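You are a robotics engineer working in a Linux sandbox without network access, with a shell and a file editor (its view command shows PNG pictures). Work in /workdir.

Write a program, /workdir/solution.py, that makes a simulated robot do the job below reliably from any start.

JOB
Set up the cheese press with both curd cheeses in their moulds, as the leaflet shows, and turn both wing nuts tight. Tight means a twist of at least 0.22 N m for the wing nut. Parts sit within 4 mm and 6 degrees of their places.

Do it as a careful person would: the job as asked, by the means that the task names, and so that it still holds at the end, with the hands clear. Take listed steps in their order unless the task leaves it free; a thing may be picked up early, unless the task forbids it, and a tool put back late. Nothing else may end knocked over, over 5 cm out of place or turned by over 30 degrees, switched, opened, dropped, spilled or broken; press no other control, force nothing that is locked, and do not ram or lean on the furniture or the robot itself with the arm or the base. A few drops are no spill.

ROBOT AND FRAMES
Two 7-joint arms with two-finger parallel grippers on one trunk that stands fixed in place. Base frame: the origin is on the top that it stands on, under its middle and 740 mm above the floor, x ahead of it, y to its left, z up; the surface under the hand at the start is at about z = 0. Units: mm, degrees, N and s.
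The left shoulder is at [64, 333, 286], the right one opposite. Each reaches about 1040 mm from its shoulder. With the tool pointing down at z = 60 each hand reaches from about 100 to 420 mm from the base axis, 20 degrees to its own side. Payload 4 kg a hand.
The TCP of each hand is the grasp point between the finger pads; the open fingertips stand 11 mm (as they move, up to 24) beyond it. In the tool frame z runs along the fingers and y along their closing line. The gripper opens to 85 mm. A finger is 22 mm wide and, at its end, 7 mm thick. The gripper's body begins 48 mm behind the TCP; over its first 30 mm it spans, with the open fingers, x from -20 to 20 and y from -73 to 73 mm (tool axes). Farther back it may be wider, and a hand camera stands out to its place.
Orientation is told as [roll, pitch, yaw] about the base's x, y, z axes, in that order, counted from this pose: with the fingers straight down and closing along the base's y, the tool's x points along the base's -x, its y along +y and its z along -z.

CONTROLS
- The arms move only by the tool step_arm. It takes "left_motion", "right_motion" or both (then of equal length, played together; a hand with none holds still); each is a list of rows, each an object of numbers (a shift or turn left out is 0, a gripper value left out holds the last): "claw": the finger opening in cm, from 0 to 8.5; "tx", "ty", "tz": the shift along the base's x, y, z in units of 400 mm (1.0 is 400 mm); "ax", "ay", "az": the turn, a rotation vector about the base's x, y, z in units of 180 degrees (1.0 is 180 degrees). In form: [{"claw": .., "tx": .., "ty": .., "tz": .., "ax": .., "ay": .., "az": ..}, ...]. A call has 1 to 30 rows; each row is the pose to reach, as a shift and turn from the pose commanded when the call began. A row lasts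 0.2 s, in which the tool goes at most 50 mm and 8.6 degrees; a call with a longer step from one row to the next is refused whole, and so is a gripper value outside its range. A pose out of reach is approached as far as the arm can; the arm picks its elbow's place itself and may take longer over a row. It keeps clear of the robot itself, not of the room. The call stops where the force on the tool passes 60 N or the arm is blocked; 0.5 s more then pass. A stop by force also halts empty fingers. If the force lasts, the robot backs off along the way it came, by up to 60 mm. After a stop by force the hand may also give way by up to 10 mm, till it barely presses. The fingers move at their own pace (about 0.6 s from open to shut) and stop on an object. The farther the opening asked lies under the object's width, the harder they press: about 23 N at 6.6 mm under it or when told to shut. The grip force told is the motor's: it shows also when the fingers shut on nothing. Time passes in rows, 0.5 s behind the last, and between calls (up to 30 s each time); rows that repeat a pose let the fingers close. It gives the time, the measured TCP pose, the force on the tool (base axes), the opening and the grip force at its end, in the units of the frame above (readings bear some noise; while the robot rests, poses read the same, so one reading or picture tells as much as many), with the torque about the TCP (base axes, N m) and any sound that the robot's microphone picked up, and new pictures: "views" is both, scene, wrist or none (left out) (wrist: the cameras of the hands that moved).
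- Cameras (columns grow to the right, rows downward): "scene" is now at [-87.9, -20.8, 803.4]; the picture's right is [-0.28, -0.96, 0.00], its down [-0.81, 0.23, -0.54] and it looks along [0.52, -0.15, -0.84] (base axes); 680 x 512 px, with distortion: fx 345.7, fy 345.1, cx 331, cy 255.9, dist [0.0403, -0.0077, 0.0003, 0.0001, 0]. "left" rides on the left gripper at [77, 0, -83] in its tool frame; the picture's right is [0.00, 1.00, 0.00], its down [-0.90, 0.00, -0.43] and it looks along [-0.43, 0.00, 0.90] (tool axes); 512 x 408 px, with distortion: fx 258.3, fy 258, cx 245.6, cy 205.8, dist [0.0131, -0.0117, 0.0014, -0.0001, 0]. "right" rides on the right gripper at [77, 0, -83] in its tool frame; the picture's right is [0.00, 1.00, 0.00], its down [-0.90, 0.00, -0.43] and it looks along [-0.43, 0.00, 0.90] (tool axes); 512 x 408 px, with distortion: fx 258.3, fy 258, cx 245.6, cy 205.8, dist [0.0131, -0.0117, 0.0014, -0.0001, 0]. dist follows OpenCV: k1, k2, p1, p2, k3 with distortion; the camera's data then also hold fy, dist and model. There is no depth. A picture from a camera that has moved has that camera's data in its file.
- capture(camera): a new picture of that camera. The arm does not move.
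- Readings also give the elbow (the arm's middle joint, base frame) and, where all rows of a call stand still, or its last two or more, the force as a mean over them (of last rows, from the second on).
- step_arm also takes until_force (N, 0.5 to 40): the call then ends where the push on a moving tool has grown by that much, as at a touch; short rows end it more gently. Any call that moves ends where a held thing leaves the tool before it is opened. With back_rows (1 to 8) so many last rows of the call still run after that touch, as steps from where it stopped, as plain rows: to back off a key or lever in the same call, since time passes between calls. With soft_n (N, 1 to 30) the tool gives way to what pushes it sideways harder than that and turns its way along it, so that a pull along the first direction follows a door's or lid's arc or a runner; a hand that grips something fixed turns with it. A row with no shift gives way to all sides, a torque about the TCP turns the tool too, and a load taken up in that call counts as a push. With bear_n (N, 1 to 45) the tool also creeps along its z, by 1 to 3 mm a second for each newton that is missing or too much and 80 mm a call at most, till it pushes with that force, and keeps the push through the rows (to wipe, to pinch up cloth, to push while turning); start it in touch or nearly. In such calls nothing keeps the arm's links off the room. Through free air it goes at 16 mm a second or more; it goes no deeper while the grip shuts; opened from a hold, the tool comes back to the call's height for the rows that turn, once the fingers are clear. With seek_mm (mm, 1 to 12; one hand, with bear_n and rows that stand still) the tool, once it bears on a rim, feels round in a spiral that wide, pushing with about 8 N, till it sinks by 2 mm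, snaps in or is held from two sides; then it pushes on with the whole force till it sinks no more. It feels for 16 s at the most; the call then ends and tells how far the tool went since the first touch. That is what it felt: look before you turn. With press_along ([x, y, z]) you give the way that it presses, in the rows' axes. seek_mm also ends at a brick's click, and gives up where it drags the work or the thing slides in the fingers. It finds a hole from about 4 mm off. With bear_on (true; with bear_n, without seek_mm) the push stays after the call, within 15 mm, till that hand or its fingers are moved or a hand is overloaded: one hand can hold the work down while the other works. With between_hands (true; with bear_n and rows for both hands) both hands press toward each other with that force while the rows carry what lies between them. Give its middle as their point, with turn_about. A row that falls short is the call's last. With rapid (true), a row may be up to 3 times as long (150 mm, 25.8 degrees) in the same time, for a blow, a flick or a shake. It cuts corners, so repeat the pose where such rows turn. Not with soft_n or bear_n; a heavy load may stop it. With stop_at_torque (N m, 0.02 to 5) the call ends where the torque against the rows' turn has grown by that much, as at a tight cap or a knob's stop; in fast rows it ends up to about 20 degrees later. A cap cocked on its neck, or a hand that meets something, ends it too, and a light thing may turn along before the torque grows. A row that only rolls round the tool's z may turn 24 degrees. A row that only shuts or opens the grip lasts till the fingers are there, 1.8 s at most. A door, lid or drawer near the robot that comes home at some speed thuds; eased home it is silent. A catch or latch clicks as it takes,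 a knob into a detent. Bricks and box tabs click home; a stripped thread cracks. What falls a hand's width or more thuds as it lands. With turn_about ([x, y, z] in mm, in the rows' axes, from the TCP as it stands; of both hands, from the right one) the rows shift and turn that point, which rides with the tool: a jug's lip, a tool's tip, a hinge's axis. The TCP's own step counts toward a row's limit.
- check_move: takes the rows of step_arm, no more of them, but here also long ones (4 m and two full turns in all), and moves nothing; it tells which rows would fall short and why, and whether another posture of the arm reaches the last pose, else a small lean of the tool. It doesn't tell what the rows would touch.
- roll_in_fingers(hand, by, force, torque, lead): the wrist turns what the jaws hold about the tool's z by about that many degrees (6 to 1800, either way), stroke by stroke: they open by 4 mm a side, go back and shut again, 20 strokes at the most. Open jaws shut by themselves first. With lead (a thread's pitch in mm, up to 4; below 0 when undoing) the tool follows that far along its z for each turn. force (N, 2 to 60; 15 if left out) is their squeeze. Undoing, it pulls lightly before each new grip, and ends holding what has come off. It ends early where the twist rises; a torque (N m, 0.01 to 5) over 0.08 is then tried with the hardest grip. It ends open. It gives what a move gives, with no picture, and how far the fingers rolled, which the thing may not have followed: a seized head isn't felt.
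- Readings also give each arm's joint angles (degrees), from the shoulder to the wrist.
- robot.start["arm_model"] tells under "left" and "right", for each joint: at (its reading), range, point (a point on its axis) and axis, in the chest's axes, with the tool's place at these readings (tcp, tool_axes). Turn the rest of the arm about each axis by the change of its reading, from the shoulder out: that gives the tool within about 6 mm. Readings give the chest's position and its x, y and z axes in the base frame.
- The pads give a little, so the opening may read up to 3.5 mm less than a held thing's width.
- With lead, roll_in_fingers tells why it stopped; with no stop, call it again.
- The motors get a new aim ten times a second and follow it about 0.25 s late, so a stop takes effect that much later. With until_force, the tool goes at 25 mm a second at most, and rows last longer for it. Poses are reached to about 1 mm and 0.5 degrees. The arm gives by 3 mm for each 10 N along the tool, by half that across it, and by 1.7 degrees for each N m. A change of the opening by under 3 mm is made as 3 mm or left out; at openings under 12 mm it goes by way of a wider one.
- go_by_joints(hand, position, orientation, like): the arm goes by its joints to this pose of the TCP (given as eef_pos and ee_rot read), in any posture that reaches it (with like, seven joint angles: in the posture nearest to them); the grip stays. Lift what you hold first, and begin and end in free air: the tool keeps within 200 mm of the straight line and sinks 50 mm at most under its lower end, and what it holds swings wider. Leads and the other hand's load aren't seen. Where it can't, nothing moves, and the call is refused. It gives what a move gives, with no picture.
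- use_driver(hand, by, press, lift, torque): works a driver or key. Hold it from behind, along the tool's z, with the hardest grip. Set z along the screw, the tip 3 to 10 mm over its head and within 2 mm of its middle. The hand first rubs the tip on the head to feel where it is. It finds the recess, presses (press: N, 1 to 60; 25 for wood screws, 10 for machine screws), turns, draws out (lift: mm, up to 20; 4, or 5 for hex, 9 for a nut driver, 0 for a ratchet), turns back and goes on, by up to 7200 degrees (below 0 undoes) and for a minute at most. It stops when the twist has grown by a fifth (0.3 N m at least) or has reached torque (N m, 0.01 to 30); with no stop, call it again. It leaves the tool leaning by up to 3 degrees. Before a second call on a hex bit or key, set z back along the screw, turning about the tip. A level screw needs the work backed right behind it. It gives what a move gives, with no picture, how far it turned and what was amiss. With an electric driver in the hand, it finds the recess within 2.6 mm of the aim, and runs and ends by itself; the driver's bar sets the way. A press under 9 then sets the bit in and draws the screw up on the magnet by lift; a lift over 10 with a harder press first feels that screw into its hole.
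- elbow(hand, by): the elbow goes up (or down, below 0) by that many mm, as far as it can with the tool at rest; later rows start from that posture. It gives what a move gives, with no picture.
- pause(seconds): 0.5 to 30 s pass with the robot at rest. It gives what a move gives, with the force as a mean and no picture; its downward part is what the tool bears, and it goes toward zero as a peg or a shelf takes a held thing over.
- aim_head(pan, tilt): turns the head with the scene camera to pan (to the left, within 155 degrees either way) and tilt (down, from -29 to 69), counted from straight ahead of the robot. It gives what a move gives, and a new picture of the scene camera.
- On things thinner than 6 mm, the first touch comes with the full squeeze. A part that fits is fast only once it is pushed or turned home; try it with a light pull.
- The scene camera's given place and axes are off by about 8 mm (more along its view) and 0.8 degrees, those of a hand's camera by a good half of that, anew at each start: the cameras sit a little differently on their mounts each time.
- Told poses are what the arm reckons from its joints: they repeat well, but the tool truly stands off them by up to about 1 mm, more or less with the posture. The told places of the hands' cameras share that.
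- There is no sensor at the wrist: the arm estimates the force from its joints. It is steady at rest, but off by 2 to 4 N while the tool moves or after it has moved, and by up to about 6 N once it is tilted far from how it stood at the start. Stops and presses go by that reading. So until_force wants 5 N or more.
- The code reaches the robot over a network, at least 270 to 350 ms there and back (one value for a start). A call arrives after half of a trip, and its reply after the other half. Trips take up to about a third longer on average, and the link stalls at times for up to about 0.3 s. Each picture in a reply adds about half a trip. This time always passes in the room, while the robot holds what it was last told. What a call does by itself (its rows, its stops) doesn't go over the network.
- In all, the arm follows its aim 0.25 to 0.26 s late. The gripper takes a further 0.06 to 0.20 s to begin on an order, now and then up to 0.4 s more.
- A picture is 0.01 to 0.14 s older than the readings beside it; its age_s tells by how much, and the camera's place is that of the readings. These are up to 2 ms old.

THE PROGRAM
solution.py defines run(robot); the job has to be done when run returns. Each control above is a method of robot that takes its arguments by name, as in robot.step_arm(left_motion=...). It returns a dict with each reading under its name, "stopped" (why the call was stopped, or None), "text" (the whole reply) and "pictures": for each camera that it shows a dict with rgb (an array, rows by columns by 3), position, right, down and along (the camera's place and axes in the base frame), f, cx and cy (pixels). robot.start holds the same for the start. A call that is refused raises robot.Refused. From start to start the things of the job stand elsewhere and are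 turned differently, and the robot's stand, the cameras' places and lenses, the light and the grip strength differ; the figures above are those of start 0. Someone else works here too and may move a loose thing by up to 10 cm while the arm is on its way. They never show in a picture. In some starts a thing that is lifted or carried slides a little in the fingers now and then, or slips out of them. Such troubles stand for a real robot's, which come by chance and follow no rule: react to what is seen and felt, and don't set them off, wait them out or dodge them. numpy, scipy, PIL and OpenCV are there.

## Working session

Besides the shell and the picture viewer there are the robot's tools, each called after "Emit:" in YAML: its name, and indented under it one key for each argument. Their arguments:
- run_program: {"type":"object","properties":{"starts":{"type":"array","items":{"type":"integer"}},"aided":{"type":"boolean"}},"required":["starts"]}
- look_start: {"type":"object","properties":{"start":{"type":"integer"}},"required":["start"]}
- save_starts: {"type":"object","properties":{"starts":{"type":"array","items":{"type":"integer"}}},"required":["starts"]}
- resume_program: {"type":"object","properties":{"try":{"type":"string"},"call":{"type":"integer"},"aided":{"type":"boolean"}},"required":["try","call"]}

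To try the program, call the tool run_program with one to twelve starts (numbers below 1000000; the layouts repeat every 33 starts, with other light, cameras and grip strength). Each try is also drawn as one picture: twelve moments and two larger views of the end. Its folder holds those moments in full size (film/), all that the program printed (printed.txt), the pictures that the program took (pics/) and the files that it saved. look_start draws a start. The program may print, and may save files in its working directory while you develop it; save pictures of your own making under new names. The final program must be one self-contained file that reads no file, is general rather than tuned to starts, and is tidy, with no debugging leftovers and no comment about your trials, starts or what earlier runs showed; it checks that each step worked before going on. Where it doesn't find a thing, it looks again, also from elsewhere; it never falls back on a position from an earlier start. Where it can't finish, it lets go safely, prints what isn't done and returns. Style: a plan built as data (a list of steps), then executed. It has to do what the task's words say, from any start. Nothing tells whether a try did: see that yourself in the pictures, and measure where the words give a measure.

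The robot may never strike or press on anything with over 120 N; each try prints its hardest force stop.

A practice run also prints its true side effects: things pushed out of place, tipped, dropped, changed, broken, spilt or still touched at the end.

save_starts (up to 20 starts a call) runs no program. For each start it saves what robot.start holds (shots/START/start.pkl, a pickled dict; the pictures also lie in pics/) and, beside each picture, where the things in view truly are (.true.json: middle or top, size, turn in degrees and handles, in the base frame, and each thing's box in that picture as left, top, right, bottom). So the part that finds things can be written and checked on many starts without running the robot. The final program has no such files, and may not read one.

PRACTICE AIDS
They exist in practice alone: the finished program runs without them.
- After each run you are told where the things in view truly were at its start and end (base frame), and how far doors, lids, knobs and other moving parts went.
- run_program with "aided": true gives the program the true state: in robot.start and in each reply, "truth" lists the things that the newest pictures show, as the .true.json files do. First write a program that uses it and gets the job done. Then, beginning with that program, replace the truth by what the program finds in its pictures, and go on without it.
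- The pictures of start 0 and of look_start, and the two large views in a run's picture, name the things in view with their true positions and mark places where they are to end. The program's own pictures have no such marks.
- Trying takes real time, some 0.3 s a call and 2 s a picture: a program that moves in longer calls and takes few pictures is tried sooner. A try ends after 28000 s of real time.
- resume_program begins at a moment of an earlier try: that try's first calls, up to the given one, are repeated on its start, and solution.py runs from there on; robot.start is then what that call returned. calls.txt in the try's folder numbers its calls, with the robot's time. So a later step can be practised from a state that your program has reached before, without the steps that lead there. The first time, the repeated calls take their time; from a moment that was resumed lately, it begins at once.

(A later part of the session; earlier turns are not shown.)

```bash
cd /workdir/runs; grep -v 'candidate\|picture\|  press\|look at\|swing\|truly held' 026_start125/trace.txt | sed -n '/STEP drill mould/,$p' | cut -c1-220 | head -190
```

```text
268 STEP drill mould call 65
268 FETCH mould -1 left 1.70 [430.4  417.34   0.01] 0.00 (0, 0, 0) False
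271   sight mould 0.82 [-1.27 -3.1   0.12] 0.00
271   sight follower 0.72 [-0.05  0.35 -0.01] 0.00
271   sight mould 0.82 [ 0.01 -0.01  0.01] 0.00
274   sight mould 0.66 [-0.13  0.17 -0.08] 0.00
277   lower None -0.21 [ 2.5 -0.4 -0.4]
279   closed 58.80 19.80
282   held mould [0.59 0.52] 0.00 [-0.12  0.07  0.11  0.12 -0.04 -0.  ]
285 DROP mould [409.28 246.74 209.54] 0.21
292   guesses [[  1.08 499.52 270.37  25.82  15.05]
 [  0.44 368.   227.2   41.17  60.05]
 [  0.38 469.16 102.99  30.    90.  ]
 [  0.29 388.83 296.33  17.7   18.11]]
331   stray mould 0.89 [497.64 266.07  24.  ] 0.00
331   truly [497. 265.  24.] 0 error [0.64 1.07 0.  ]
331   adopted None
331 STEP set the first mould in its place call 84
331 FETCH mould -1 left 1.98 [497.64 266.07   0.  ] 0.00 (0, 0, 0) False
351   sight mould 0.80 [ 0.28 -0.38  0.09] 0.00
351   sight follower 0.40 [-9.66  4.3   0.01] 0.00
351   sight follower 0.44 [ 0.38 -0.04 -0.03] 0.00
351   sight mould 0.80 [0.01 0.02 0.05] 0.00
354   sight mould 0.71 [-0.03 -0.48 -0.04] 0.00
357   lower None 0.23 [ 1.9  1.5 -0.8]
359   closed 59.20 19.40
361   held mould [0.63 0.56] 0.00 [ 0.4  -0.05 -0.19  0.01 -0.07  0.  ]
367   held mould [0.57 0.51] 0.00 [ 0.44  0.   -0.21 -0.01 -0.09 -0.  ]
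371   held mould [0.56 0.49] 0.00 [ 0.5   0.02 -0.3  -0.   -0.09 -0.  ]
373   held mould [0.56 0.49] 0.00 [ 0.44 -0.08 -0.14  0.06 -0.08 -0.  ]
378   lower stopped in row 17 (left hand): the force on the tool changed 0.27 [ 1.1 -1.2  0.6]
383   seated mould 0.73 0.10 [0.51 0.27 0.15 0.12 0.07 0.  ] 0.01
386 STEP drill mould call 105
386 FETCH mould 1 left 2.84 [802.41 152.87  -0.01] 15.00 (0, 0, 0) False
394   sight mould 0.88 [ 0.03 -0.4   0.11] 0.00
394   sight mould 0.88 [-0.    0.    0.01] 0.00
397   sight mould 0.75 [-0.02 -0.19  0.11] 0.00
400   lower None 0.17 [ 2.  -0.2  0.9]
402   closed 59.20 19.20
404   held mould [0.53 0.46] 0.00 [ 0.18 -0.01  0.64  0.09  0.15  0.  ]
409 TEXT 115 heard: thud
409 DROP mould [505.98 113.57 244.75] 10.10
416   guesses [[  0.61 459.11 117.03   8.73  86.04]
 [  0.58 458.98 116.79  11.29  85.82]
 [  0.53 391.86  48.36  30.    90.  ]
 [  0.38 512.95 212.34  30.    90.  ]]
455   stray mould 0.38 [449.28 123.98  -2.5 ] 129.92
475   stray mould 0.38 [438.67 120.77  -9.7 ] 129.19
490   guesses [[  0.71 645.62 235.31  30.    90.  ]
 [  0.53 384.67  46.67  30.    90.  ]
 [  0.48 464.36 125.29  30.    90.  ]
 [  0.48 464.38 125.21  30.    90.  ]
 [  0.48 464.29 125.16  30.    90.  ]
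 [  0.36 538.77 228.44  30.    90.  ]]
537   stray mould 0.81 [645.71 235.8   30.  ] 90.00
537   truly [645. 236.  30.] 90 error [ 0.71 -0.2  -0.  ]
537   odd None
537 RESCUE mould left 14.59 60 10.00 20.00 [661.45 209.36]
552   lower None -0.29 [ 1.1 -0.2 -0.2]
554   closed 58.80 19.60
566   sight follower 0.75 [-0.    0.28  0.05] 0.00
573   lower None -0.26 [ 2.  -1.2  5.4]
592   stray mould 1.03 [662.98 209.07  24.  ] 0.00
592   truly [663. 209.  24.] 0 error [-0.02  0.07  0.  ]
592   adopted None
592 STEP set the second mould in its place call 152
592 FETCH mould 1 left 1.30 [662.98 209.07   0.  ] 0.00 (0, 0, 0) False
598   sight mould 0.84 [-0.2   0.16  0.06] 0.00
598   sight follower 0.70 [ 0.52 -0.62 -0.05] 0.00
598   sight mould 0.84 [-0. -0.  0.] 0.00
601   sight mould 0.75 [-0.08  0.01 -0.06] 0.00
604   lower None -0.06 [1.4 0.1 0. ]
606   closed 59.80 20.10
608   held mould [0.57 0.5 ] 0.00 [ 0.38  0.12 -0.4   0.06  0.02 -0.  ]
613   held mould [0.62 0.55] 0.00 [ 0.15  0.1  -0.27  0.04  0.04 -0.  ]
616   held mould [0.63 0.56] 0.00 [ 0.24  0.14 -0.3  -0.    0.07 -0.  ]
619   held mould [0.67 0.6 ] 0.00 [ 0.3   0.18 -0.36 -0.02  0.1  -0.  ]
624   lower stopped in row 18 (left hand): the force on the tool changed 0.42 [ 0.2 -1.1  0.5]
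629   seated mould 0.74 0.14 [-0.22 -0.02  0.25 -0.33 -0.1  -0.  ] 0.01
631 STEP drill cheese call 173
631 FETCH cheese -1 left 3.04 [435.9  -40.58  -0.01] 0.00 (0, 0, 0) False
638   sight cheese 0.69 [0.04 0.09 0.05] 0.00
638   sight cheese 0.69 [0.01 0.   0.03] 0.00
638   sight wing nut 0.64 [-0.09  0.43  0.01] 0.00
643   sight cheese 0.65 [-0.25 -0.15 -0.12] 0.00
646   lower None -0.32 [3.  0.6 1.2]
648   closed 50.00 2.50
650   held cheese [0.51 0.44] 0.00 [-0.5   0.08  0.41  0.02  0.12  0.  ]
654 DROP cheese [352.41  87.75 209.13] 0.12
674   stray cheese 0.50 [347.79  89.6   85.16] 25.11
683   guesses [[  0.49 372.85 117.78  25.2   90.  ]]
694   sight cheese 0.68 [ 0.26 -0.65  0.  ] 0.00
694   guesses [[  0.39 343.5   96.81  54.11  19.81]
 [  0.38 373.95 305.66  16.23  49.63]]
705   guesses [[  0.4  374.79 294.66  26.02  41.68]
 [  0.4  347.54 101.25  55.88  26.85]]
716   guesses [[  0.4  347.54 101.25  55.88  26.85]
 [  0.39 373.95 305.17  16.87  47.7 ]]
728   guesses [[  0.41 347.54 101.25  55.88  26.85]
 [  0.39 373.33 312.05  10.46  52.27]]
742   guesses [[   0.5   376.25  304.25   17.56   34.21]
 [   0.48  343.81   79.11   25.2    90.  ]
 [   0.43  151.05 -214.44    2.08   81.53]]
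758   guesses [[  0.54 342.1   85.22  75.25  58.83]
 [  0.43 530.79 213.11  17.     0.  ]]
775   guesses [[  0.46 378.94 304.93  17.59  30.77]
 [  0.41 342.25  89.23  60.63  19.61]]
775 TROUBLE drill cheese no cheese is to be found
788 STEP set the first cheese in its place call 208
788 FETCH cheese -1 left 3.46 [ 123.03 -117.64   10.  ] 0.00 (0, 0, 0) False
794   sight cheese 0.80 [0.17 0.05 0.05] 0.00
794   sight wooden bar 0.89 [-0.38 -0.62 -0.06] 0.00
794   sight cheese 0.80 [ 0.01 -0.02  0.04] 0.00
794   sight spring 0.43 [ 1.59 -0.08 -0.  ] 0.00
794   sight board 0.70 [-2.51 -7.48  0.11] 0.00
798   sight cheese 0.71 [ 0.11 -0.06 -0.01] 0.00
801   lower None -0.67 [ 0.8 -0.1  1.5]
803   closed 50.30 7.10
805   held cheese [0.65 0.58] 0.00 [-0.66  0.05  0.17 -0.01  0.17  0.  ]
811   held cheese [0.53 0.46] 0.00 [-0.75  0.17  0.23  0.02  0.16 -0.  ]
813   held cheese [0.52 0.45] 0.00 [-0.74  0.1   0.25  0.04  0.13 -0.  ]
816 TROUBLE set the first cheese in its place the left arm was stopped: stopped in row 4 (left hand): the held thing left the tool; the commanded pose is now the measured one
820   held cheese [ 0.03 -0.  ] 0.00 [-0.06  0.06 -0.05 -0.   -0.    0.  ]
820 TROUBLE set the first cheese in its place the cheese is not in the fingers as it should be
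826   sight follower 0.70 [-6.22 -0.87  0.03] 0.00
831   lower None -1.76 [1.7 0.9 0.1]
844   stray cheese 0.81 [284.68 247.99  17.  ] 0.00
844   truly [285. 247.  17.] 0 error [-0.32  0.99 -0.  ]
844   adopted None
844 FETCH cheese -1 right 4.02 [284.68 247.99   0.  ] 0.00 (0, 0, 0) False
867   sight cheese 0.74 [ 0.42 -0.97  0.01] 0.00
867   sight follower 0.73 [-0.05  0.29 -0.01] 0.00
867   sight spring 0.42 [-1.99 -0.88  0.01] 0.00
867   sight cheese 0.74 [0.01 0.   0.01] 0.00
870   sight cheese 0.50 [-0.19 -0.07  0.04] 0.00
873   lower None -0.01 [-0.1  1.   1. ]
876   closed 50.30 8.20
878   held cheese [0.54 0.47] 0.00 [-0.48  0.01  0.19  0.04  0.09  0.  ]
881   held cheese [0.59 0.52] 0.00 [-0.47  0.    0.18  0.04  0.12  0.  ]
884   held cheese [0.59 0.52] 0.00 [-0.42  0.02  0.16  0.04  0.14  0.  ]
887   held cheese [0.15 0.1 ] 0.00 [-0.2   0.3  -0.22 -0.01 -0.   -0.  ]
887 TROUBLE set the first cheese in its place the cheese is not in the fingers as it should be
892   sight spring 0.70 [ 2.05 -0.37  0.03] 0.00
898   lower None -2.09 [-0.2  1.4 -2.1]
912   stray cheese 1.02 [167.49 153.36  17.  ] 0.00
912   truly [167. 154.  17.] 0 error [ 0.49 -0.64  0.  ]
912   adopted None
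912 FETCH cheese -1 right 2.77 [167.49 153.36   0.  ] 0.00 (0, 0, 0) False
917   sight cheese 0.73 [ 0.34 -0.15  0.  ] 0.00
917   sight spring 0.52 [0.35 0.29 0.01] 0.00
917   sight cheese 0.73 [0.01 0.01 0.  ] 0.00
921   sight cheese 0.71 [ 0.25 -0.4  -0.05] 0.00
924   lower None 0.10 [0.1 1.9 1.1]
925   closed 50.30 5.50
928   held cheese [0.63 0.56] 0.00 [ 0.04 -0.    0.49  0.02  0.13 -0.  ]
931   held cheese [0.58 0.51] 0.00 [0.05 0.02 0.54 0.   0.1  0.  ]
934   held cheese [0.57 0.5 ] 0.00 [ 0.05  0.04  0.49 -0.01  0.08  0.  ]
937 TROUBLE set the first cheese in its place the right arm was stopped: stopped in row 4 (right hand): the held thing left the tool; the commanded pose is now the measured one
941   held cheese [ 0.04 -0.02] 0.00 [-0.07 -0.06 -0.05  0.   -0.    0.  ]
941 TROUBLE set the first cheese in its place the cheese is not in the fingers as it should be
946   sight spring 0.57 [-0.02 -0.14 -0.04] 0.00
951   lower None -2.29 [-0.4  1.1 -0.7]
967   stray cheese 1.01 [170.89 146.25  17.  ] 0.00
967   truly [171. 146.  17.] 0 error [-0.11  0.25  0.  ]
967   adopted None
967 FETCH cheese -1 right 2.76 [170.89 146.25   0.  ] 0.00 (0, 0, 0) False
972   sight cheese 0.72 [ 0.33 -0.01  0.04] 0.00
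972   sight spring 0.57 [-0.03 -2.68 -0.01] 0.00
972   sight cheese 0.72 [ 0.02 -0.01  0.04] 0.00
976   sight cheese 0.63 [-0.15 -0.04 -0.01] 0.00
979   lower None -0.00 [-1.1  1.9  1. ]
980   closed 50.00 4.00
983   held cheese [0.48 0.41] 0.00 [-0.34  0.01 -0.01  0.03  0.08  0.  ]
986   held cheese [0.57 0.5 ] 0.00 [-0.49 -0.03  0.11 -0.01  0.12  0.  ]
989   held cheese [0.56 0.49] 0.00 [-0.47 -0.01  0.12 -0.02  0.11  0.  ]
992   held cheese [0.1  0.05] 0.00 [ 0.06 -0.08  0.02 -0.    0.01 -0.  ]
992 TROUBLE set the first cheese in its place the cheese is not in the fingers as it should be
992 STEP stand clear call 307
995   sight spring 0.59 [-0.21  2.81 -0.01] 0.00
1001   lower None -2.57 [-1.7  0.9 -0.9]
```

View /workdir/runs/026_start125/film.png

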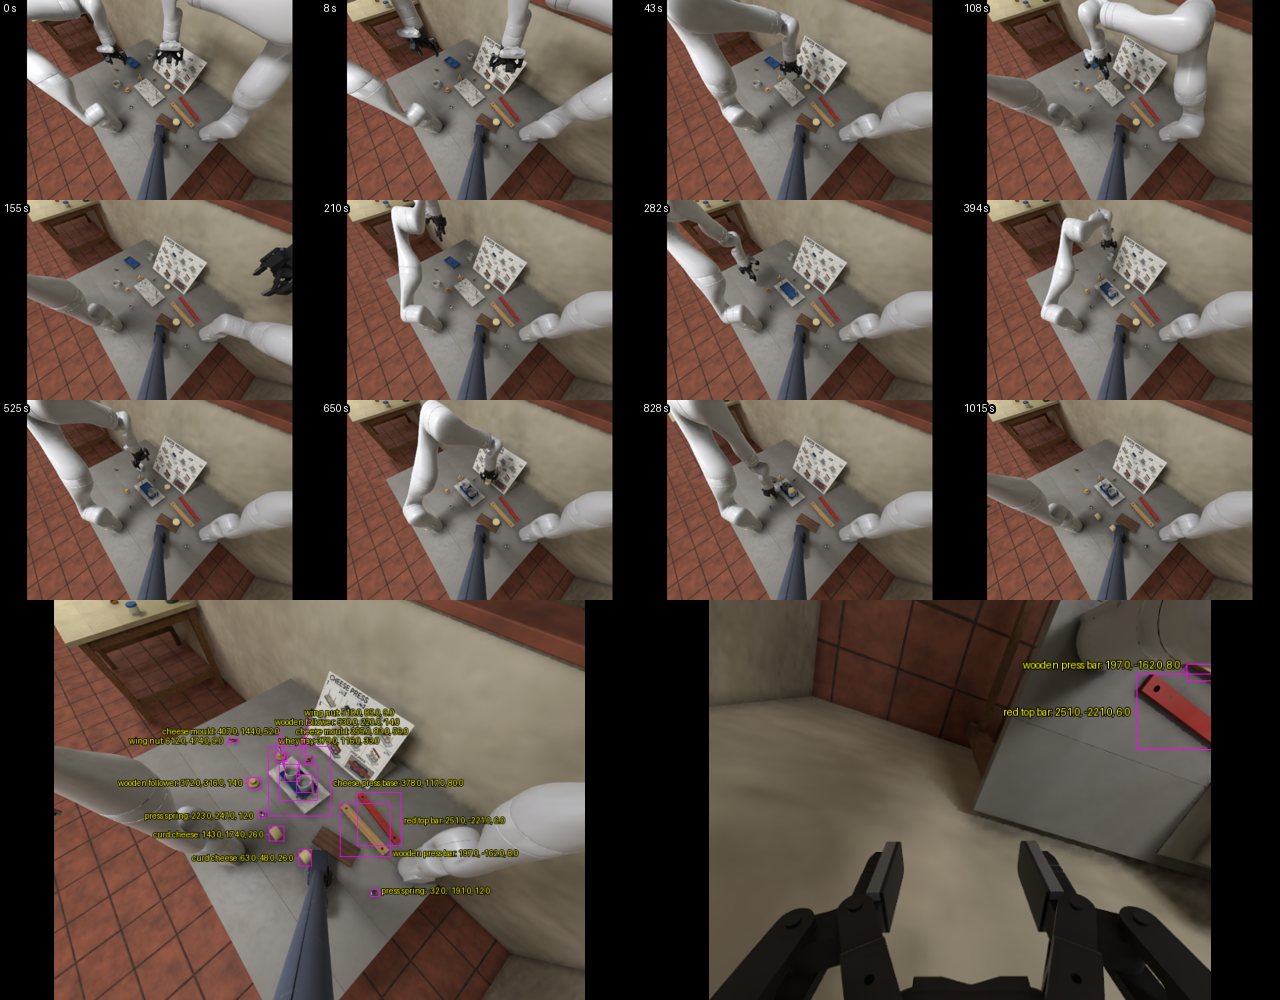

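```bash
cd /workdir; ls; ls runs | tail -30; wc -l src/*
```

```text
dev
pics
runs
shots
solution.py
src
src_020
src_024
src_before_019
src_before_fallen
src_before_wiring
start0
v
023_start110
023_start111
023_start112
023_start113
023_start114
023_start115
023_start116
023_start117
023_start118
023_start119
023_start120
024_start121
024_start122
024_start123
024_start124
024_start125
024_start126
024_start127
024_start128
024_start129
024_start130
024_start131
024_start148
025_start26
025_start28
026_start111
026_start120
026_start125
026_start129
026_start148
   208 src/a_geometry.py
   281 src/b_parts.py
   335 src/c_vision.py
   116 src/c_x_fallen.py
   147 src/d_arm.py
   268 src/e_motion.py
   240 src/f_scene.py
   835 src/g_job.py
    56 src/h_plan.py
  2486 total
```

```bash
cd /workdir; for d in runs/026_* runs/024_*; do echo "$d: $(awk '/STEP/{c=($0~/cheese/)} c&&/closed/' $d/trace.txt | tr -s ' ' | cut -c1-110 | tr '\n' '|')"; done | cut -c1-900
```

```text
runs/026_start111: 414 closed 50.40 4.40|467 closed 50.40 3.90|505 closed 50.80 4.50|556 closed 50.40 4.90|
runs/026_start120: 573 closed 50.80 5.20|632 closed 50.80 4.90|678 closed 50.80 4.90|715 closed 50.00 1.70|787 closed 50.40 3.40|827 closed 50.40 4.10|885 closed 50.40 3.50|
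runs/026_start125: 648 closed 50.00 2.50|803 closed 50.30 7.10|876 closed 50.30 8.20|925 closed 50.30 5.50|980 closed 50.00 4.00|
runs/026_start129: 603 closed 50.70 7.00|693 closed 50.40 6.30|747 closed 50.40 7.00|785 closed 50.40 7.10|828 closed 50.70 5.10|
runs/026_start148: 518 closed 50.40 7.00|568 closed 50.40 17.00|615 closed 50.40 5.60|664 closed 50.80 6.00|709 closed 50.80 6.60|760 closed 50.80 5.80|
runs/024_start121: 400 closed 50.40 5.70|448 closed 50.80 5.10|
runs/024_start122: 422 closed 50.10 7.50|467 closed 50.10 5.00|
runs/024_start123: 408 closed 50.50 5.10|447 closed 49.90 4.00|
runs/024_start124: 382 closed 50.00 5.10|425 closed 50.00 4.80|
runs/024_start125: 451 closed 50.30 7.00|490 closed 50.00 6.50|
runs/024_start126: 366 closed 50.90 6.80|410 closed 50.90 7.70|
runs/024_start127: 373 closed 50.40 6.40|420 closed 49.90 6.20|
runs/024_start128: 350 closed 50.80 5.20|389 closed 50.80 8.20|
runs/024_start129: 454 closed 49.90 5.40|494 closed 50.40 6.30|
runs/024_start130: 420 closed 50.00 5.60|486 closed 50.00 5.50|
runs/024_start131: 437 closed 50.70 4.80|476 closed 50.70 5.00|
runs/024_start148: 404 closed 50.80 5.60|451 closed 50.80 6.20|
```

```bash
cd /workdir; grep -v 'candidate\|picture\|  sight\|  press\|look at\|swing' runs/026_start148/trace.txt | awk '$1>=500 && $1<=620' | cut -c1-220; cat src/g_job.py | sed -n 1,420p
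```

```text
516   lower None -0.02 [ 1.2 -0.9  0.7]
518   closed 50.40 7.00
520   truly held [-0.78  0.05 19.38] 0
520   held cheese [0.46 0.39] 0.00 [-0.79  0.39  0.41  0.02  0.05  0.  ]
524 DROP cheese [ 533.65 -130.56  209.13] 0.05
537   stray cheese 0.66 [ 533.41 -130.16   84.51] 32.29
537   truly [ 534. -130.   83.] 32 error [-0.59 -0.16  1.51]
537   odd None
537 RESCUE cheese left 11.95 51 40.00 0.00 [319.49  19.5 ]
567   lower None -0.21 [-1.  -0.5  2.1]
568   closed 50.40 17.00
576   truly held [ 3.   -0.06 18.94] 1
583   lower stopped in row 11 (left hand): the force on the tool changed 0.52 [-0.4 -0.5 -0.1]
598   stray cheese 1.10 [320.72  19.04  17.  ] 0.00
598   truly [321.  19.  17.] 0 error [-0.28  0.04  0.  ]
598   adopted None
598 STEP set the first cheese in its place call 188
598 FETCH cheese -1 left 3.55 [320.72  19.04   0.  ] 0.00 (0, 0, 0) False
613   lower None -0.25 [ 0.1 -1.9  0.6]
615   closed 50.40 5.60
617   truly held [-0.43 -0.37 19.2 ] 0
617   held cheese [0.48 0.41] 0.00 [-0.2   0.43  0.24  0.02  0.04 -0.  ]


# ------------------------------------------------------------------ ways to take and set parts

PITCHES = (0, 15, 30, 45)
REST_SWINGS = (85, 100, 70, 120, 140, 50, 25, 0, -20, -40)
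NUT_GRIP, NUT_OPENING = GRIPS["wing nut"][0], 60.0
STROKE = (-15.0, 180.0)
GENTLE_STRENGTH = 25.0  # N: a gripper that is stronger than this is asked for less on a cheese
TIGHT = 0.6     # N m as read: well over what is asked, since the reading is coarse


@dataclass
class Grasp:
    grip: Grip
    pose: np.ndarray    # of the tool, in the part's frame
    toll: float
    landing: np.ndarray = None  # the pose in which the part is set on the table, if not upright
    taken: np.ndarray = None    # the tool's pose as it was when the fingers shut
    slide: float = 0.0          # how far the part has slid down since
    troubles: int = 0           # how often something went wrong with it
    known: bool = True          # whether the part is upright in the fingers, and seen to be so


def tip_down(opening, height, pitch):
    """The tool over the origin with its fingertips at a height; a pitched hand leans away from its camera."""
    lean = np.radians(pitch)
    tips = shift(5 - 11 * np.cos(lean) if pitch else 0, 0, height + 11 * np.sin(lean))
    return tips @ turn(y=pitch) @ DOWN @ shift(z=-tip_reach(opening))


def grasps(kind):
    """The ways to hold a part, the best liked first."""
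    return sorted((Grasp(grip, flat(*grip.spot) @ tip_down(grip.width, grip.tips, pitch), grip.toll + pitch / 15)
                   for grip, pitch in product(GRIPS[kind], PITCHES)), key=lambda grasp: grasp.toll)


PAD_PLACES = list(product(range(-60, 61, 10), (0, -7, 7), (10, 7, 5, 3)))   # lean, shift aside and depth
VERTICALS = np.array([(turn(y=pitch) @ turn(x=roll) @ DOWN)[2, :3]
                      for pitch, roll in product(range(-60, 61, 10), (0, 35, -35, 48, -48))])


def landed(kind, grasp):
    """The grasp with the pose in which it sets a part down best: upright, so that it falls upright, or else lying."""
    tumble, held, hand = TUMBLES[kind], inverse(grasp.pose), hand_skin(round(grasp.grip.width))
    ups = np.vstack([held[:3, 2], -held[:3, 2], VERTICALS])
    foot = (carry(held, part_skin(kind, 5)) @ ups.T).min(0)
    hanging = np.maximum(foot - (hand @ ups.T - np.where(hand[:, 2:] < -15, 7, 1.5)).min(0), 0)
    cosines = np.clip(ups @ held[:3, 2], -1, 1)
    tilts = np.degrees(np.arccos(np.abs(cosines) if kind in EITHER_WAY_UP else cosines))
    tolls = np.min([np.where(np.abs(tilts - rest) < (25 if rest else tumble.tipping),
                             np.abs(tilts - rest) / 10 + (12 + rest / 15 if rest else 0), np.inf)
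                    for rest in tumble.lying], 0)
    tolls += (ups @ centre_of(Thing(kind, held)) - foot) / 6 + hanging / 2 + 3 * (1 + ups[:, 2]) + 3 * np.abs(ups[:, 1])
    tolls[(hanging > 4) | (ups[:, 2] > -0.48)] = np.inf
    best = tolls.argmin()
    spin = inverse(along(-ups[best] @ held[:3, :3], ups[best] @ held[:3, :3]))
    return replace(grasp, toll=grasp.toll + tolls[best], landing=shift(z=hanging[best]) @ resting(kind, spin))


def pinches(part, arm, solids):
    """The ways to take a part that lies anyhow among these solids, with nothing else between the fingers."""
    coming, closing = Space(arm, solids + part.solids + [TABLE], []), Space(arm, solids, [])
    best, pads = {}, np.array([turn(y=lean) @ shift(aside, 0, depth) for lean, aside, depth in PAD_PLACES])
    for (width, asked, spot), sense, play in product(PINCHES[part.kind], SIDES, (13, 8)):
        frame, grip = part.pose @ spot, Grip(width, asked, 0, firm=False, play=play)
        across = sense * frame[:3, 1]
        if abs(across[2]) > 0.7:
            continue
        down = unit(across[2] * across - (0, 0, 1))
        frame[:3, :3] = np.transpose([np.cross(across, down), across, down])
        tools = frame @ pads @ shift(z=-tip_reach(width))
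        lowest = (tools[:, 2, :3] @ hand_skin(round(width)).T).min(1) + tools[:, 2, 3]
        gaps = np.min([coming.hand_gap(tools, width + play), closing.hand_gap(tools, width) + 1, lowest], 0)
        for (lean, aside, depth), tool, gap in zip(PAD_PLACES, tools, gaps):
            if gap > 1.6:
                toll = (3 * np.exp(-gap / 4) + abs(lean) / 40 + abs(aside) / 10 + ((10 - depth) / 3.5) ** 2
                        + 3 * abs(across[2]) + length(frame[:3, 3] - centre_of(part)) / 25 + 25 / play)
                grasp = landed(part.kind, Grasp(grip, inverse(part.pose) @ tool, toll, known=False))
                way = (width, lean, *np.round(across, 2))
                best[way] = min(best.get(way, grasp), grasp, key=lambda grasp: grasp.toll)
    return [grasp for grasp in best.values() if grasp.toll < np.inf]


def turns_of(kind):
    return [turn(z=angle) for angle in (ANY_TURN if kind in ROUND else HALF_TURNS)]


def facing(kind, pose, wanted):
    """Of the turns in which a part at this pose looks the same, the one nearest to the wanted pose."""
    angle = yaw_of(inverse(pose) @ wanted)
    return pose @ turn(z=angle if kind in ROUND else 180 * round(angle / 180))


def way_down(tool):
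    """The pose from which to look at a part, one just over it, and the grasp."""
    over = shift(z=25) @ tool
    return over @ shift(z=55 / tool[2, 2]), over, tool


@dataclass
class Transfer:
    """A way to take a part: to its seat, or first to a stop on the table."""
    cost: float
    part: Thing
    hand: str
    grasp: Grasp
    lane: Lane
    stop: np.ndarray = None


class Planner:
    """Chooses hands, grasps and ways."""

    def __init__(self, body, scene):
        self.body, self.scene, self.random = body, scene, np.random.default_rng(0)

    @cached_property
    def rests(self):
        """For each arm a folded posture that it can get to, turned outward as far as the wall allows."""
        rests = {}
        for hand, side in zip(HANDS, (1, -1)):
            arm, start = self.body.arms[hand], self.body.joints(hand)
            space = Space(arm, self.scene.walls, MAST)
            postures = arm.signs * [(side * swing, *FOLDS[0], 0) for swing in REST_SWINGS]
            postures = postures[np.argsort(-space.gap(postures, WIDE_OPEN), kind="stable")]
            reached = (posture for posture in postures if space.route(start, posture, WIDE_OPEN) is not None)
            rests[hand] = next(reached, postures[0])
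        return rests

    def space(self, hand, *without, rested=True):
        """The room of one arm, with the other arm at rest or as it stands."""
        idle = other(hand)
        return Space(self.body.arms[hand], solids_of(self.scene.things(*without)) + self.scene.walls,
                     MAST + self.body.solids(idle, self.rests[idle] if rested else None))

    def lanes(self, hand, ways, opening, *without, least=1.5):
        return self.space(hand, *without).lanes(np.array(ways), opening, self.body.joints(hand), least)

    def table_lanes(self, hand, part, pose, grasp):
        """Ways down to a part that lies, or is to lie, at a pose."""
        held = grasp.pose if grasp.landing is None else grasp.landing @ grasp.pose
        ways = [way_down(tool) for spin in turns_of(part.kind) for tool in [pose @ spin @ held] if tool[2, 2] < -0.45]
        return self.lanes(hand, ways, grasp.grip.width + grasp.grip.play, part) if ways else []

    def seat_lanes(self, hand, kind, side, grasp):
        """Ways down to a seat: a pose over the posts, the one to look from, the entry and the lowest."""
        seat, ways = SEATS[kind], []
        back, aside, over = seat.look
        for angle, way in product(ANY_TURN if side else HALF_TURNS, SIDES if aside else (0,)):
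            entry = self.scene.seat(kind, side) @ flat(0, 0, angle, seat.entry - seat.height)
            places = (shift(back, way * aside, POST_TOP + 12 - seat.entry), shift(back, way * aside, over), np.eye(4),
                      shift(z=2 - grasp.grip.tips if kind == "cheese" else seat.height - seat.entry))
            ways.append([entry @ place @ grasp.pose for place in places])
        return self.lanes(hand, ways, grasp.grip.width + 10) if grasp.grip.firm else []

    def nut_tool(self, side, yaw, tips):
        """The tool upright over a post, with its shut fingertips at a height."""
        place = self.scene.seat("wing nut", side)
        return flat(*place[:2, 3], yaw, tips + tip_reach(NUT_GRIP.width)) @ DOWN

    def nut_lanes(self, hand, side):
        """Ways through a whole stroke at a nut, from a pose over its beginning."""
        ways = [[self.nut_tool(side, yaw, 200) @ turn(z=STROKE[0])]
                + [self.nut_tool(side, yaw, NUT_HOME + 4) @ turn(z=roll) for roll in np.linspace(*STROKE, 6)]
                for yaw in ANY_TURN]
        return self.lanes(hand, ways, NUT_OPENING, self.scene.press["wing nut", side])

    def transfer(self, part, pose, side, working):
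        """The best way to take a part from a pose straight to its seat, or None."""
        options = []
        for grasp, hand in product(grasps(part.kind), HANDS):
            if grasp.grip.firm and all(option.cost > 2 + grasp.toll for option in options):
                picks = self.table_lanes(hand, part, pose, grasp)
                seats = picks and self.seat_lanes(hand, part.kind, side, grasp)
                if seats:
                    cost = picks[0].cost + seats[0].cost + grasp.toll + 0.4 * (hand != working)
                    options.append(Transfer(cost, part, hand, grasp, picks[0]))
        return min(options, key=lambda option: option.cost, default=None)

    def free_places(self, part, near):
        """Poses in the middle of the table with room round a part, the nearest to a point first."""
        middle = Area(self.scene.area.frame, (-450, 451), (-500, -90))
        places = [flat(*point[:2], yaw) for point in middle.grid(50)
                  for yaw in ((0,) if part.kind in ROUND else (0, 45, 90, 135))]
        columns = [solid for arm in self.body.arms.values() for solid in arm.column]
        solids = solids_of(self.scene.things(part)) + MAST + columns
        gaps = clearance(np.array([carry(place, part_skin(part.kind)) for place in places]), 0, solids, 60)
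        order = np.argsort([length(place[:2, 3] - near[:2]) - 6 * gap for place, gap in zip(places, gaps)])
        return [places[index] for index in order if gaps[index] > 20]

    def relay(self, part, side):
        """A way to take a part to a free place from which it can go to its seat, or None."""
        picks = [Transfer(lanes[0].cost + grasp.toll, part, hand, grasp, lanes[0])
                 for grasp, hand in product(grasps(part.kind), HANDS)
                 for lanes in [self.table_lanes(hand, part, part.pose, grasp)] if lanes]
        picks, options = sorted(picks, key=lambda pick: pick.cost)[:4], []
        for place in self.free_places(part, self.scene.base.pose[:3, 3])[:60] if picks else ():
            for pick in picks:
                drops = self.table_lanes(pick.hand, part, place, pick.grasp)
                if drops:
                    onward = self.transfer(part, place, side, pick.hand)
                    if onward:
                        options.append(replace(pick, cost=pick.cost + drops[0].cost + onward.cost, stop=place))
                    break
            if len(options) == 4:
                break
        return min(options, key=lambda option: option.cost, default=None)

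    def rescue(self, part):
        """A way to set a fallen part on a free place as upright as can be, or None; it varies after a miss."""
        spaces, options = {hand: self.space(hand) for hand in HANDS}, []
        places = self.free_places(part, centre_of(part))[:24]
        ways = pinches(part, self.body.arms[HANDS[0]], solids_of(self.scene.things(part)))
        for grasp in ways:
            grasp.toll += self.random.uniform(0, 30 * self.scene.doubt(part))
        for grasp in sorted(ways, key=lambda grasp: grasp.toll):
            for hand in HANDS if all(option.cost > 4 + grasp.toll for option in options) else ():
                picks = spaces[hand].lanes(np.array([way_down(part.pose @ grasp.pose)]),
                                           grasp.grip.width + grasp.grip.play, self.body.joints(hand))
                for place in places if picks else ():
                    drops = self.table_lanes(hand, part, place, grasp)
                    if drops and drops[0].cost < 4:
                        cost = grasp.toll + picks[0].cost + drops[0].cost
                        options.append(Transfer(cost, part, hand, grasp, picks[0], place))
                        break
        return min(options, key=lambda option: option.cost, default=None)

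    def drag(self, part):
        """A way to draw a hard part that no pinch fits into the open, with the shut fingertips on its top, or None."""
        skin, options = carry(part.pose, part_skin(part.kind, 5)), []
        foot, crown = skin[:, 2].min(), shift(*centre_of(part)[:2], skin[:, 2].max())
        solids = [solid for solid in solids_of(self.scene.things(part)) + MAST if solid.skin(99)[:, 2].max() > foot + 4]
        moves = np.array([35 * turn(z=yaw)[:3, 0] for yaw in ANY_TURN])
        gaps = np.transpose([clearance(skin + share * moves[:, None], 0, solids) for share in np.linspace(0, 1, 8)])
        gains = np.where(gaps.min(1) > np.minimum(gaps[:, 0], 0) - 3, gaps[:, -1] - gaps[:, 0], 0)
        tools = np.array([crown @ turn(z=yaw) @ tip_down(0, 0, pitch)
                          for yaw, pitch in product(ANY_TURN, range(0, 73, 18))])
        tools, back = tools[self.space(HANDS[0], part).hand_gap(tools, 0) > 1.5], shift(z=-60)
        for index, hand in product(np.argsort(-gains)[:8], HANDS if len(tools) and part.kind != "cheese" else ()):
            move = shift(*moves[index])
            ways = [[shift(z=6) @ tool @ back, shift(z=6) @ tool, tool, move @ tool, move @ tool @ back]
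                    for tool in tools]
            for lane in self.lanes(hand, ways, 0, part) if gains[index] > 4 else ():
                cost = lane.cost + lean_of(lane.tools[0]) / 20 - gains[index] / 5 + self.random.uniform(0, 2)
                options.append(Transfer(cost, part, hand, None, lane, shift(*0.6 * moves[index]) @ part.pose))
        return min(options, key=lambda option: option.cost, default=None)

    def close_up(self, hand, part, eyes):
        """The cost and lane of the best close view of a part that differs from those of these eyes.

        Of a lying part with unlike ends, it is to show an end.
        """
        centre, solids, options = centre_of(part), solids_of(self.scene.things(part)), []
        ways = [[shift(*centre) @ turn(z=yaw) @ turn(y=pitch) @ shift(z=distance) @ DOWN]
                for yaw, pitch, distance in product(range(0, 360, 30), (0, -25, 25), (100, 150, 220))]
        skin = part.skin[::len(part.skin) // 40 + 1]
        ends = part.pose[:3, 2] * (part.kind not in EITHER_WAY_UP and lean_of(part.pose) > 45)
        for lane in self.lanes(hand, ways, WIDE_OPEN, least=18):
            eye = (lane.tools[0] @ CAMERA)[:3, 3]
            hidden = np.mean(np.any([solid.hides(skin, eye) for solid in solids], 0))
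            parallax = min((length(unit(eye - centre) - unit(old - centre)) for old in eyes), default=1)
            options.append((lane.cost + length(eye - centre) / 40 + lean_of(lane.tools[0]) / 25 + 6 * hidden
                            + 12 * max(0, 0.65 - parallax) - 7 * abs(unit(eye - centre) @ ends), lane))
        return min(options, key=first, default=(np.inf, None))

    def vantage(self, hand, points, weights, height):
        """How much of the weighted points the best place for a hand's camera shows, and its lane."""
        tools = np.array([flat(*point[:2], yaw, height) @ DOWN for point in self.scene.area.grid(110)
                          for yaw in range(0, 360, 45)])
        tools = tools[self.body.arms[hand].solve(tools)[1] > 3]
        cameras = np.linalg.inv(tools @ CAMERA)
        x, y, depth = np.moveaxis(points @ cameras[:, :3, :3].transpose(0, 2, 1) + cameras[:, None, :3, 3], -1, 0)
        near = np.exp(-(np.hypot(np.hypot(x, y), depth) / (1.35 * height + 130)) ** 6)
        gains = ((np.abs(x) < 0.8 * depth) & (y > -0.65 * depth) & (y < 0.12 * depth)) * near @ weights
        best = np.argsort(-gains)[:40]
        options = [(gains[best[lane.index]] / (1 + lane.cost / 3), lane)
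                   for lane in self.lanes(hand, tools[best, None], WIDE_OPEN, least=20)]
        return max(options, key=first, default=(0, None))


# ------------------------------------------------------------------ the job

class Job:
    """The steps of the work; each raises Trouble where its check fails, and can then be tried again."""

    def __init__(self, robot):
        self.body, self.scene = Body(robot), Scene()
        self.planner = Planner(self.body, self.scene)
        self.hand, self.held, self.grasp = HANDS[0], None, None
        self.unseen, self.rounds, self.strength = None, 0, GENTLE_STRENGTH

    # -------------------------------------------------------------- going about

    def load(self):
        """Points on what the working hand holds, in its tool frame."""
        return carry(inverse(self.grasp.pose), part_skin(self.held.kind)) if self.held else None

    def travel(self, hand, joints):
        body = self.body
        route = self.planner.space(hand, rested=False).route(body.joints(hand), joints, body.opening(hand), self.load())
        if route is None:
            raise Trouble(f"the {hand} arm has no clear way")
        for posture in route:
            try:
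                body.swing(hand, posture)
            except body.robot.Refused as refusal:
                body.arms[hand].refused = np.vstack([body.arms[hand].refused, posture])
                raise Trouble(f"the {hand} arm may not go that way: {refusal}") from None

    def rest(self, hand):
        posture = np.r_[self.planner.rests[hand][:6], self.body.joints(hand)[6]]
        if np.abs(self.body.joints(hand) - posture).max() > 10:
            self.travel(hand, posture)

    def use(self, hand):
        """Make this the working hand."""
        self.rest(other(hand))
        self.hand = hand

    def rise(self, height):
        """Take the working hand up to a height, or as near to it as the arm has reach and room."""
        body, hand = self.body, self.hand
        poses = line(body.aim(hand), shift(z=max(0, height - body.aim(hand)[2, 3])) @ body.aim(hand), 10)
        space = Space(body.arms[hand], self.scene.walls, MAST + body.solids(other(hand)))
        while poses:
            track = body.arms[hand].follow(body.joints(hand), poses)
            if track is not None:
                gaps = np.minimum(space.hand_gap(np.array(poses), body.opening(hand), self.load()),
                                  space.arm_gap(track))
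                if gaps.min() >= min(gaps[0], 4):
                    body.glide(hand, poses[-1], step=15)
                    return
            poses.pop()

    # -------------------------------------------------------------- looking

    def look(self):
        """A picture by the working hand; what it holds is measured in it."""
        view = self.body.look(self.hand)
        if self.held:
            self.check_grip()
            self.held.pose = view.tool @ inverse(self.grasp.pose)
            least = min(0.2, 0.45 * LOOKS[self.held.kind].match)
            if self.grasp.known and sight_held(view, self.held, self.grasp) < least:
                self.grasp.known = False
                raise Trouble(f"the {self.held.kind} is not in the fingers as it should be")
            view.screens += self.held.solids
        return view

    def check_grip(self):
        if not self.grips():
            raise Trouble(f"the {self.held.kind} has left the fingers")

    def grips(self):
        """Whether the fingers are stopped by the part."""
        width = self.grasp.grip.width
        least = max(1.0, width - 4.5 if self.grasp.known else 0.6 * width)
        return least < self.body.opening(self.hand) < width + 3 and self.body.squeeze(self.hand) > 1.2

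    def survey(self, view):
        self.scene.survey(view, self.held)
        ground = self.scene.ground
        shown = view.shows(ground + (0, 0, 5), solids_of(self.scene.things()))
        doubt = np.where(shown, np.clip((length(ground - view.eye) / 600) ** 6, 0.03, 0.8), 0.6)
        self.unseen = self.unseen * np.where(view.frames(view.project(ground), 30), doubt, 1)

    def find_press(self):
        """Find the leaflet and the base with the head's camera, from elsewhere if need be."""
        body = self.body
        pan, tilt = body.readings["head pan, tilt"]
        if not self.scene.overlook(body.overview()):
            for hand in HANDS:
                pose, shoulder = body.aim(hand), body.arms[hand].shoulder
                inward = (shoulder - pose[:3, 3]) * (1 - 330 / length((shoulder - pose[:3, 3])[:2]))
                body.glide(hand, shift(z=380 - pose[2, 3]) @ pose, shift(*inward[:2], 380 - pose[2, 3]) @ pose)
            for aside in (0, 35, -35):
                body.call("aim_head", pan=pan + aside, tilt=tilt)
                if self.scene.overlook(body.overview()):
                    break
            else:
                raise Trouble("the leaflet and the base of the press are not to be seen")
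        self.unseen = np.ones(len(self.scene.ground))

    def calibrate(self, hand):
        """Find how a hand's camera truly sits, from views of the base all round."""
        body, scene, views, seen = self.body, self.scene, [], []
        self.use(hand)
        sense = -1 if body.joints(hand)[6] > 0 else 1
        for roll, distance, aside in ((-135, 290, 30), (-45, 350, -30), (45, 290, 30), (135, 350, -30)):
            middle = shift(*scene.base.pose[:2, 3], 60)
            axis = unit(np.cross((0, 0, 1), body.arms[hand].shoulder - middle[:3, 3]))
            for lean in PITCHES:
                ways = [[middle @ turn(*lean * axis) @ turn(z=yaw) @ shift(-20, aside, distance - 125) @ DOWN]
                        for yaw in range(0, 360, 10)]
                lanes = [lane for lane in self.planner.lanes(hand, ways, WIDE_OPEN, least=20)
                         if abs(lane.joints[6] - sense * roll) < 20]
                if lanes:
                    self.travel(hand, lanes[0].joints)
                    views.append(body.look(hand))
                    seen.append(self.base_in(views[-1], 22 if seen else 40))
                    break
        if len(views) < 3:
            raise Trouble(f"the {hand} hand cannot look at the base from all round")
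        alone, poses = zip(*seen)
        mount, base, together = find_mount(views, poses)
        trace("calibrated", hand, difference(np.eye(4), mount), together, list(alone))
        if np.min(np.divide(together, alone)) < 0.88:
            raise Trouble(f"the pictures of the {hand} hand do not agree")
        body.mounts[hand], scene.base.pose = mount, base
        for view in views:
            self.survey(view)

    def base_in(self, view, reach):
        """How well and at what pose a camera that may sit a little off shows the bare base."""
        scene, options = self.scene, []
        for depth in (0, -9, 9, -18, 18):
            _, pose = fit(view, "base", [shift(*depth * view.pose[:3, 2]) @ scene.base.pose], scene.loose, reach)
            pose = refine(view, [Thing("base", pose)], scene.loose, (5, 5, 10, 1, 1, 1), reaches=(8, 6, 4, 3, 2)) @ pose
            options.append((Outline(view, Thing("base", pose), scene.loose).match(pose), pose))
```

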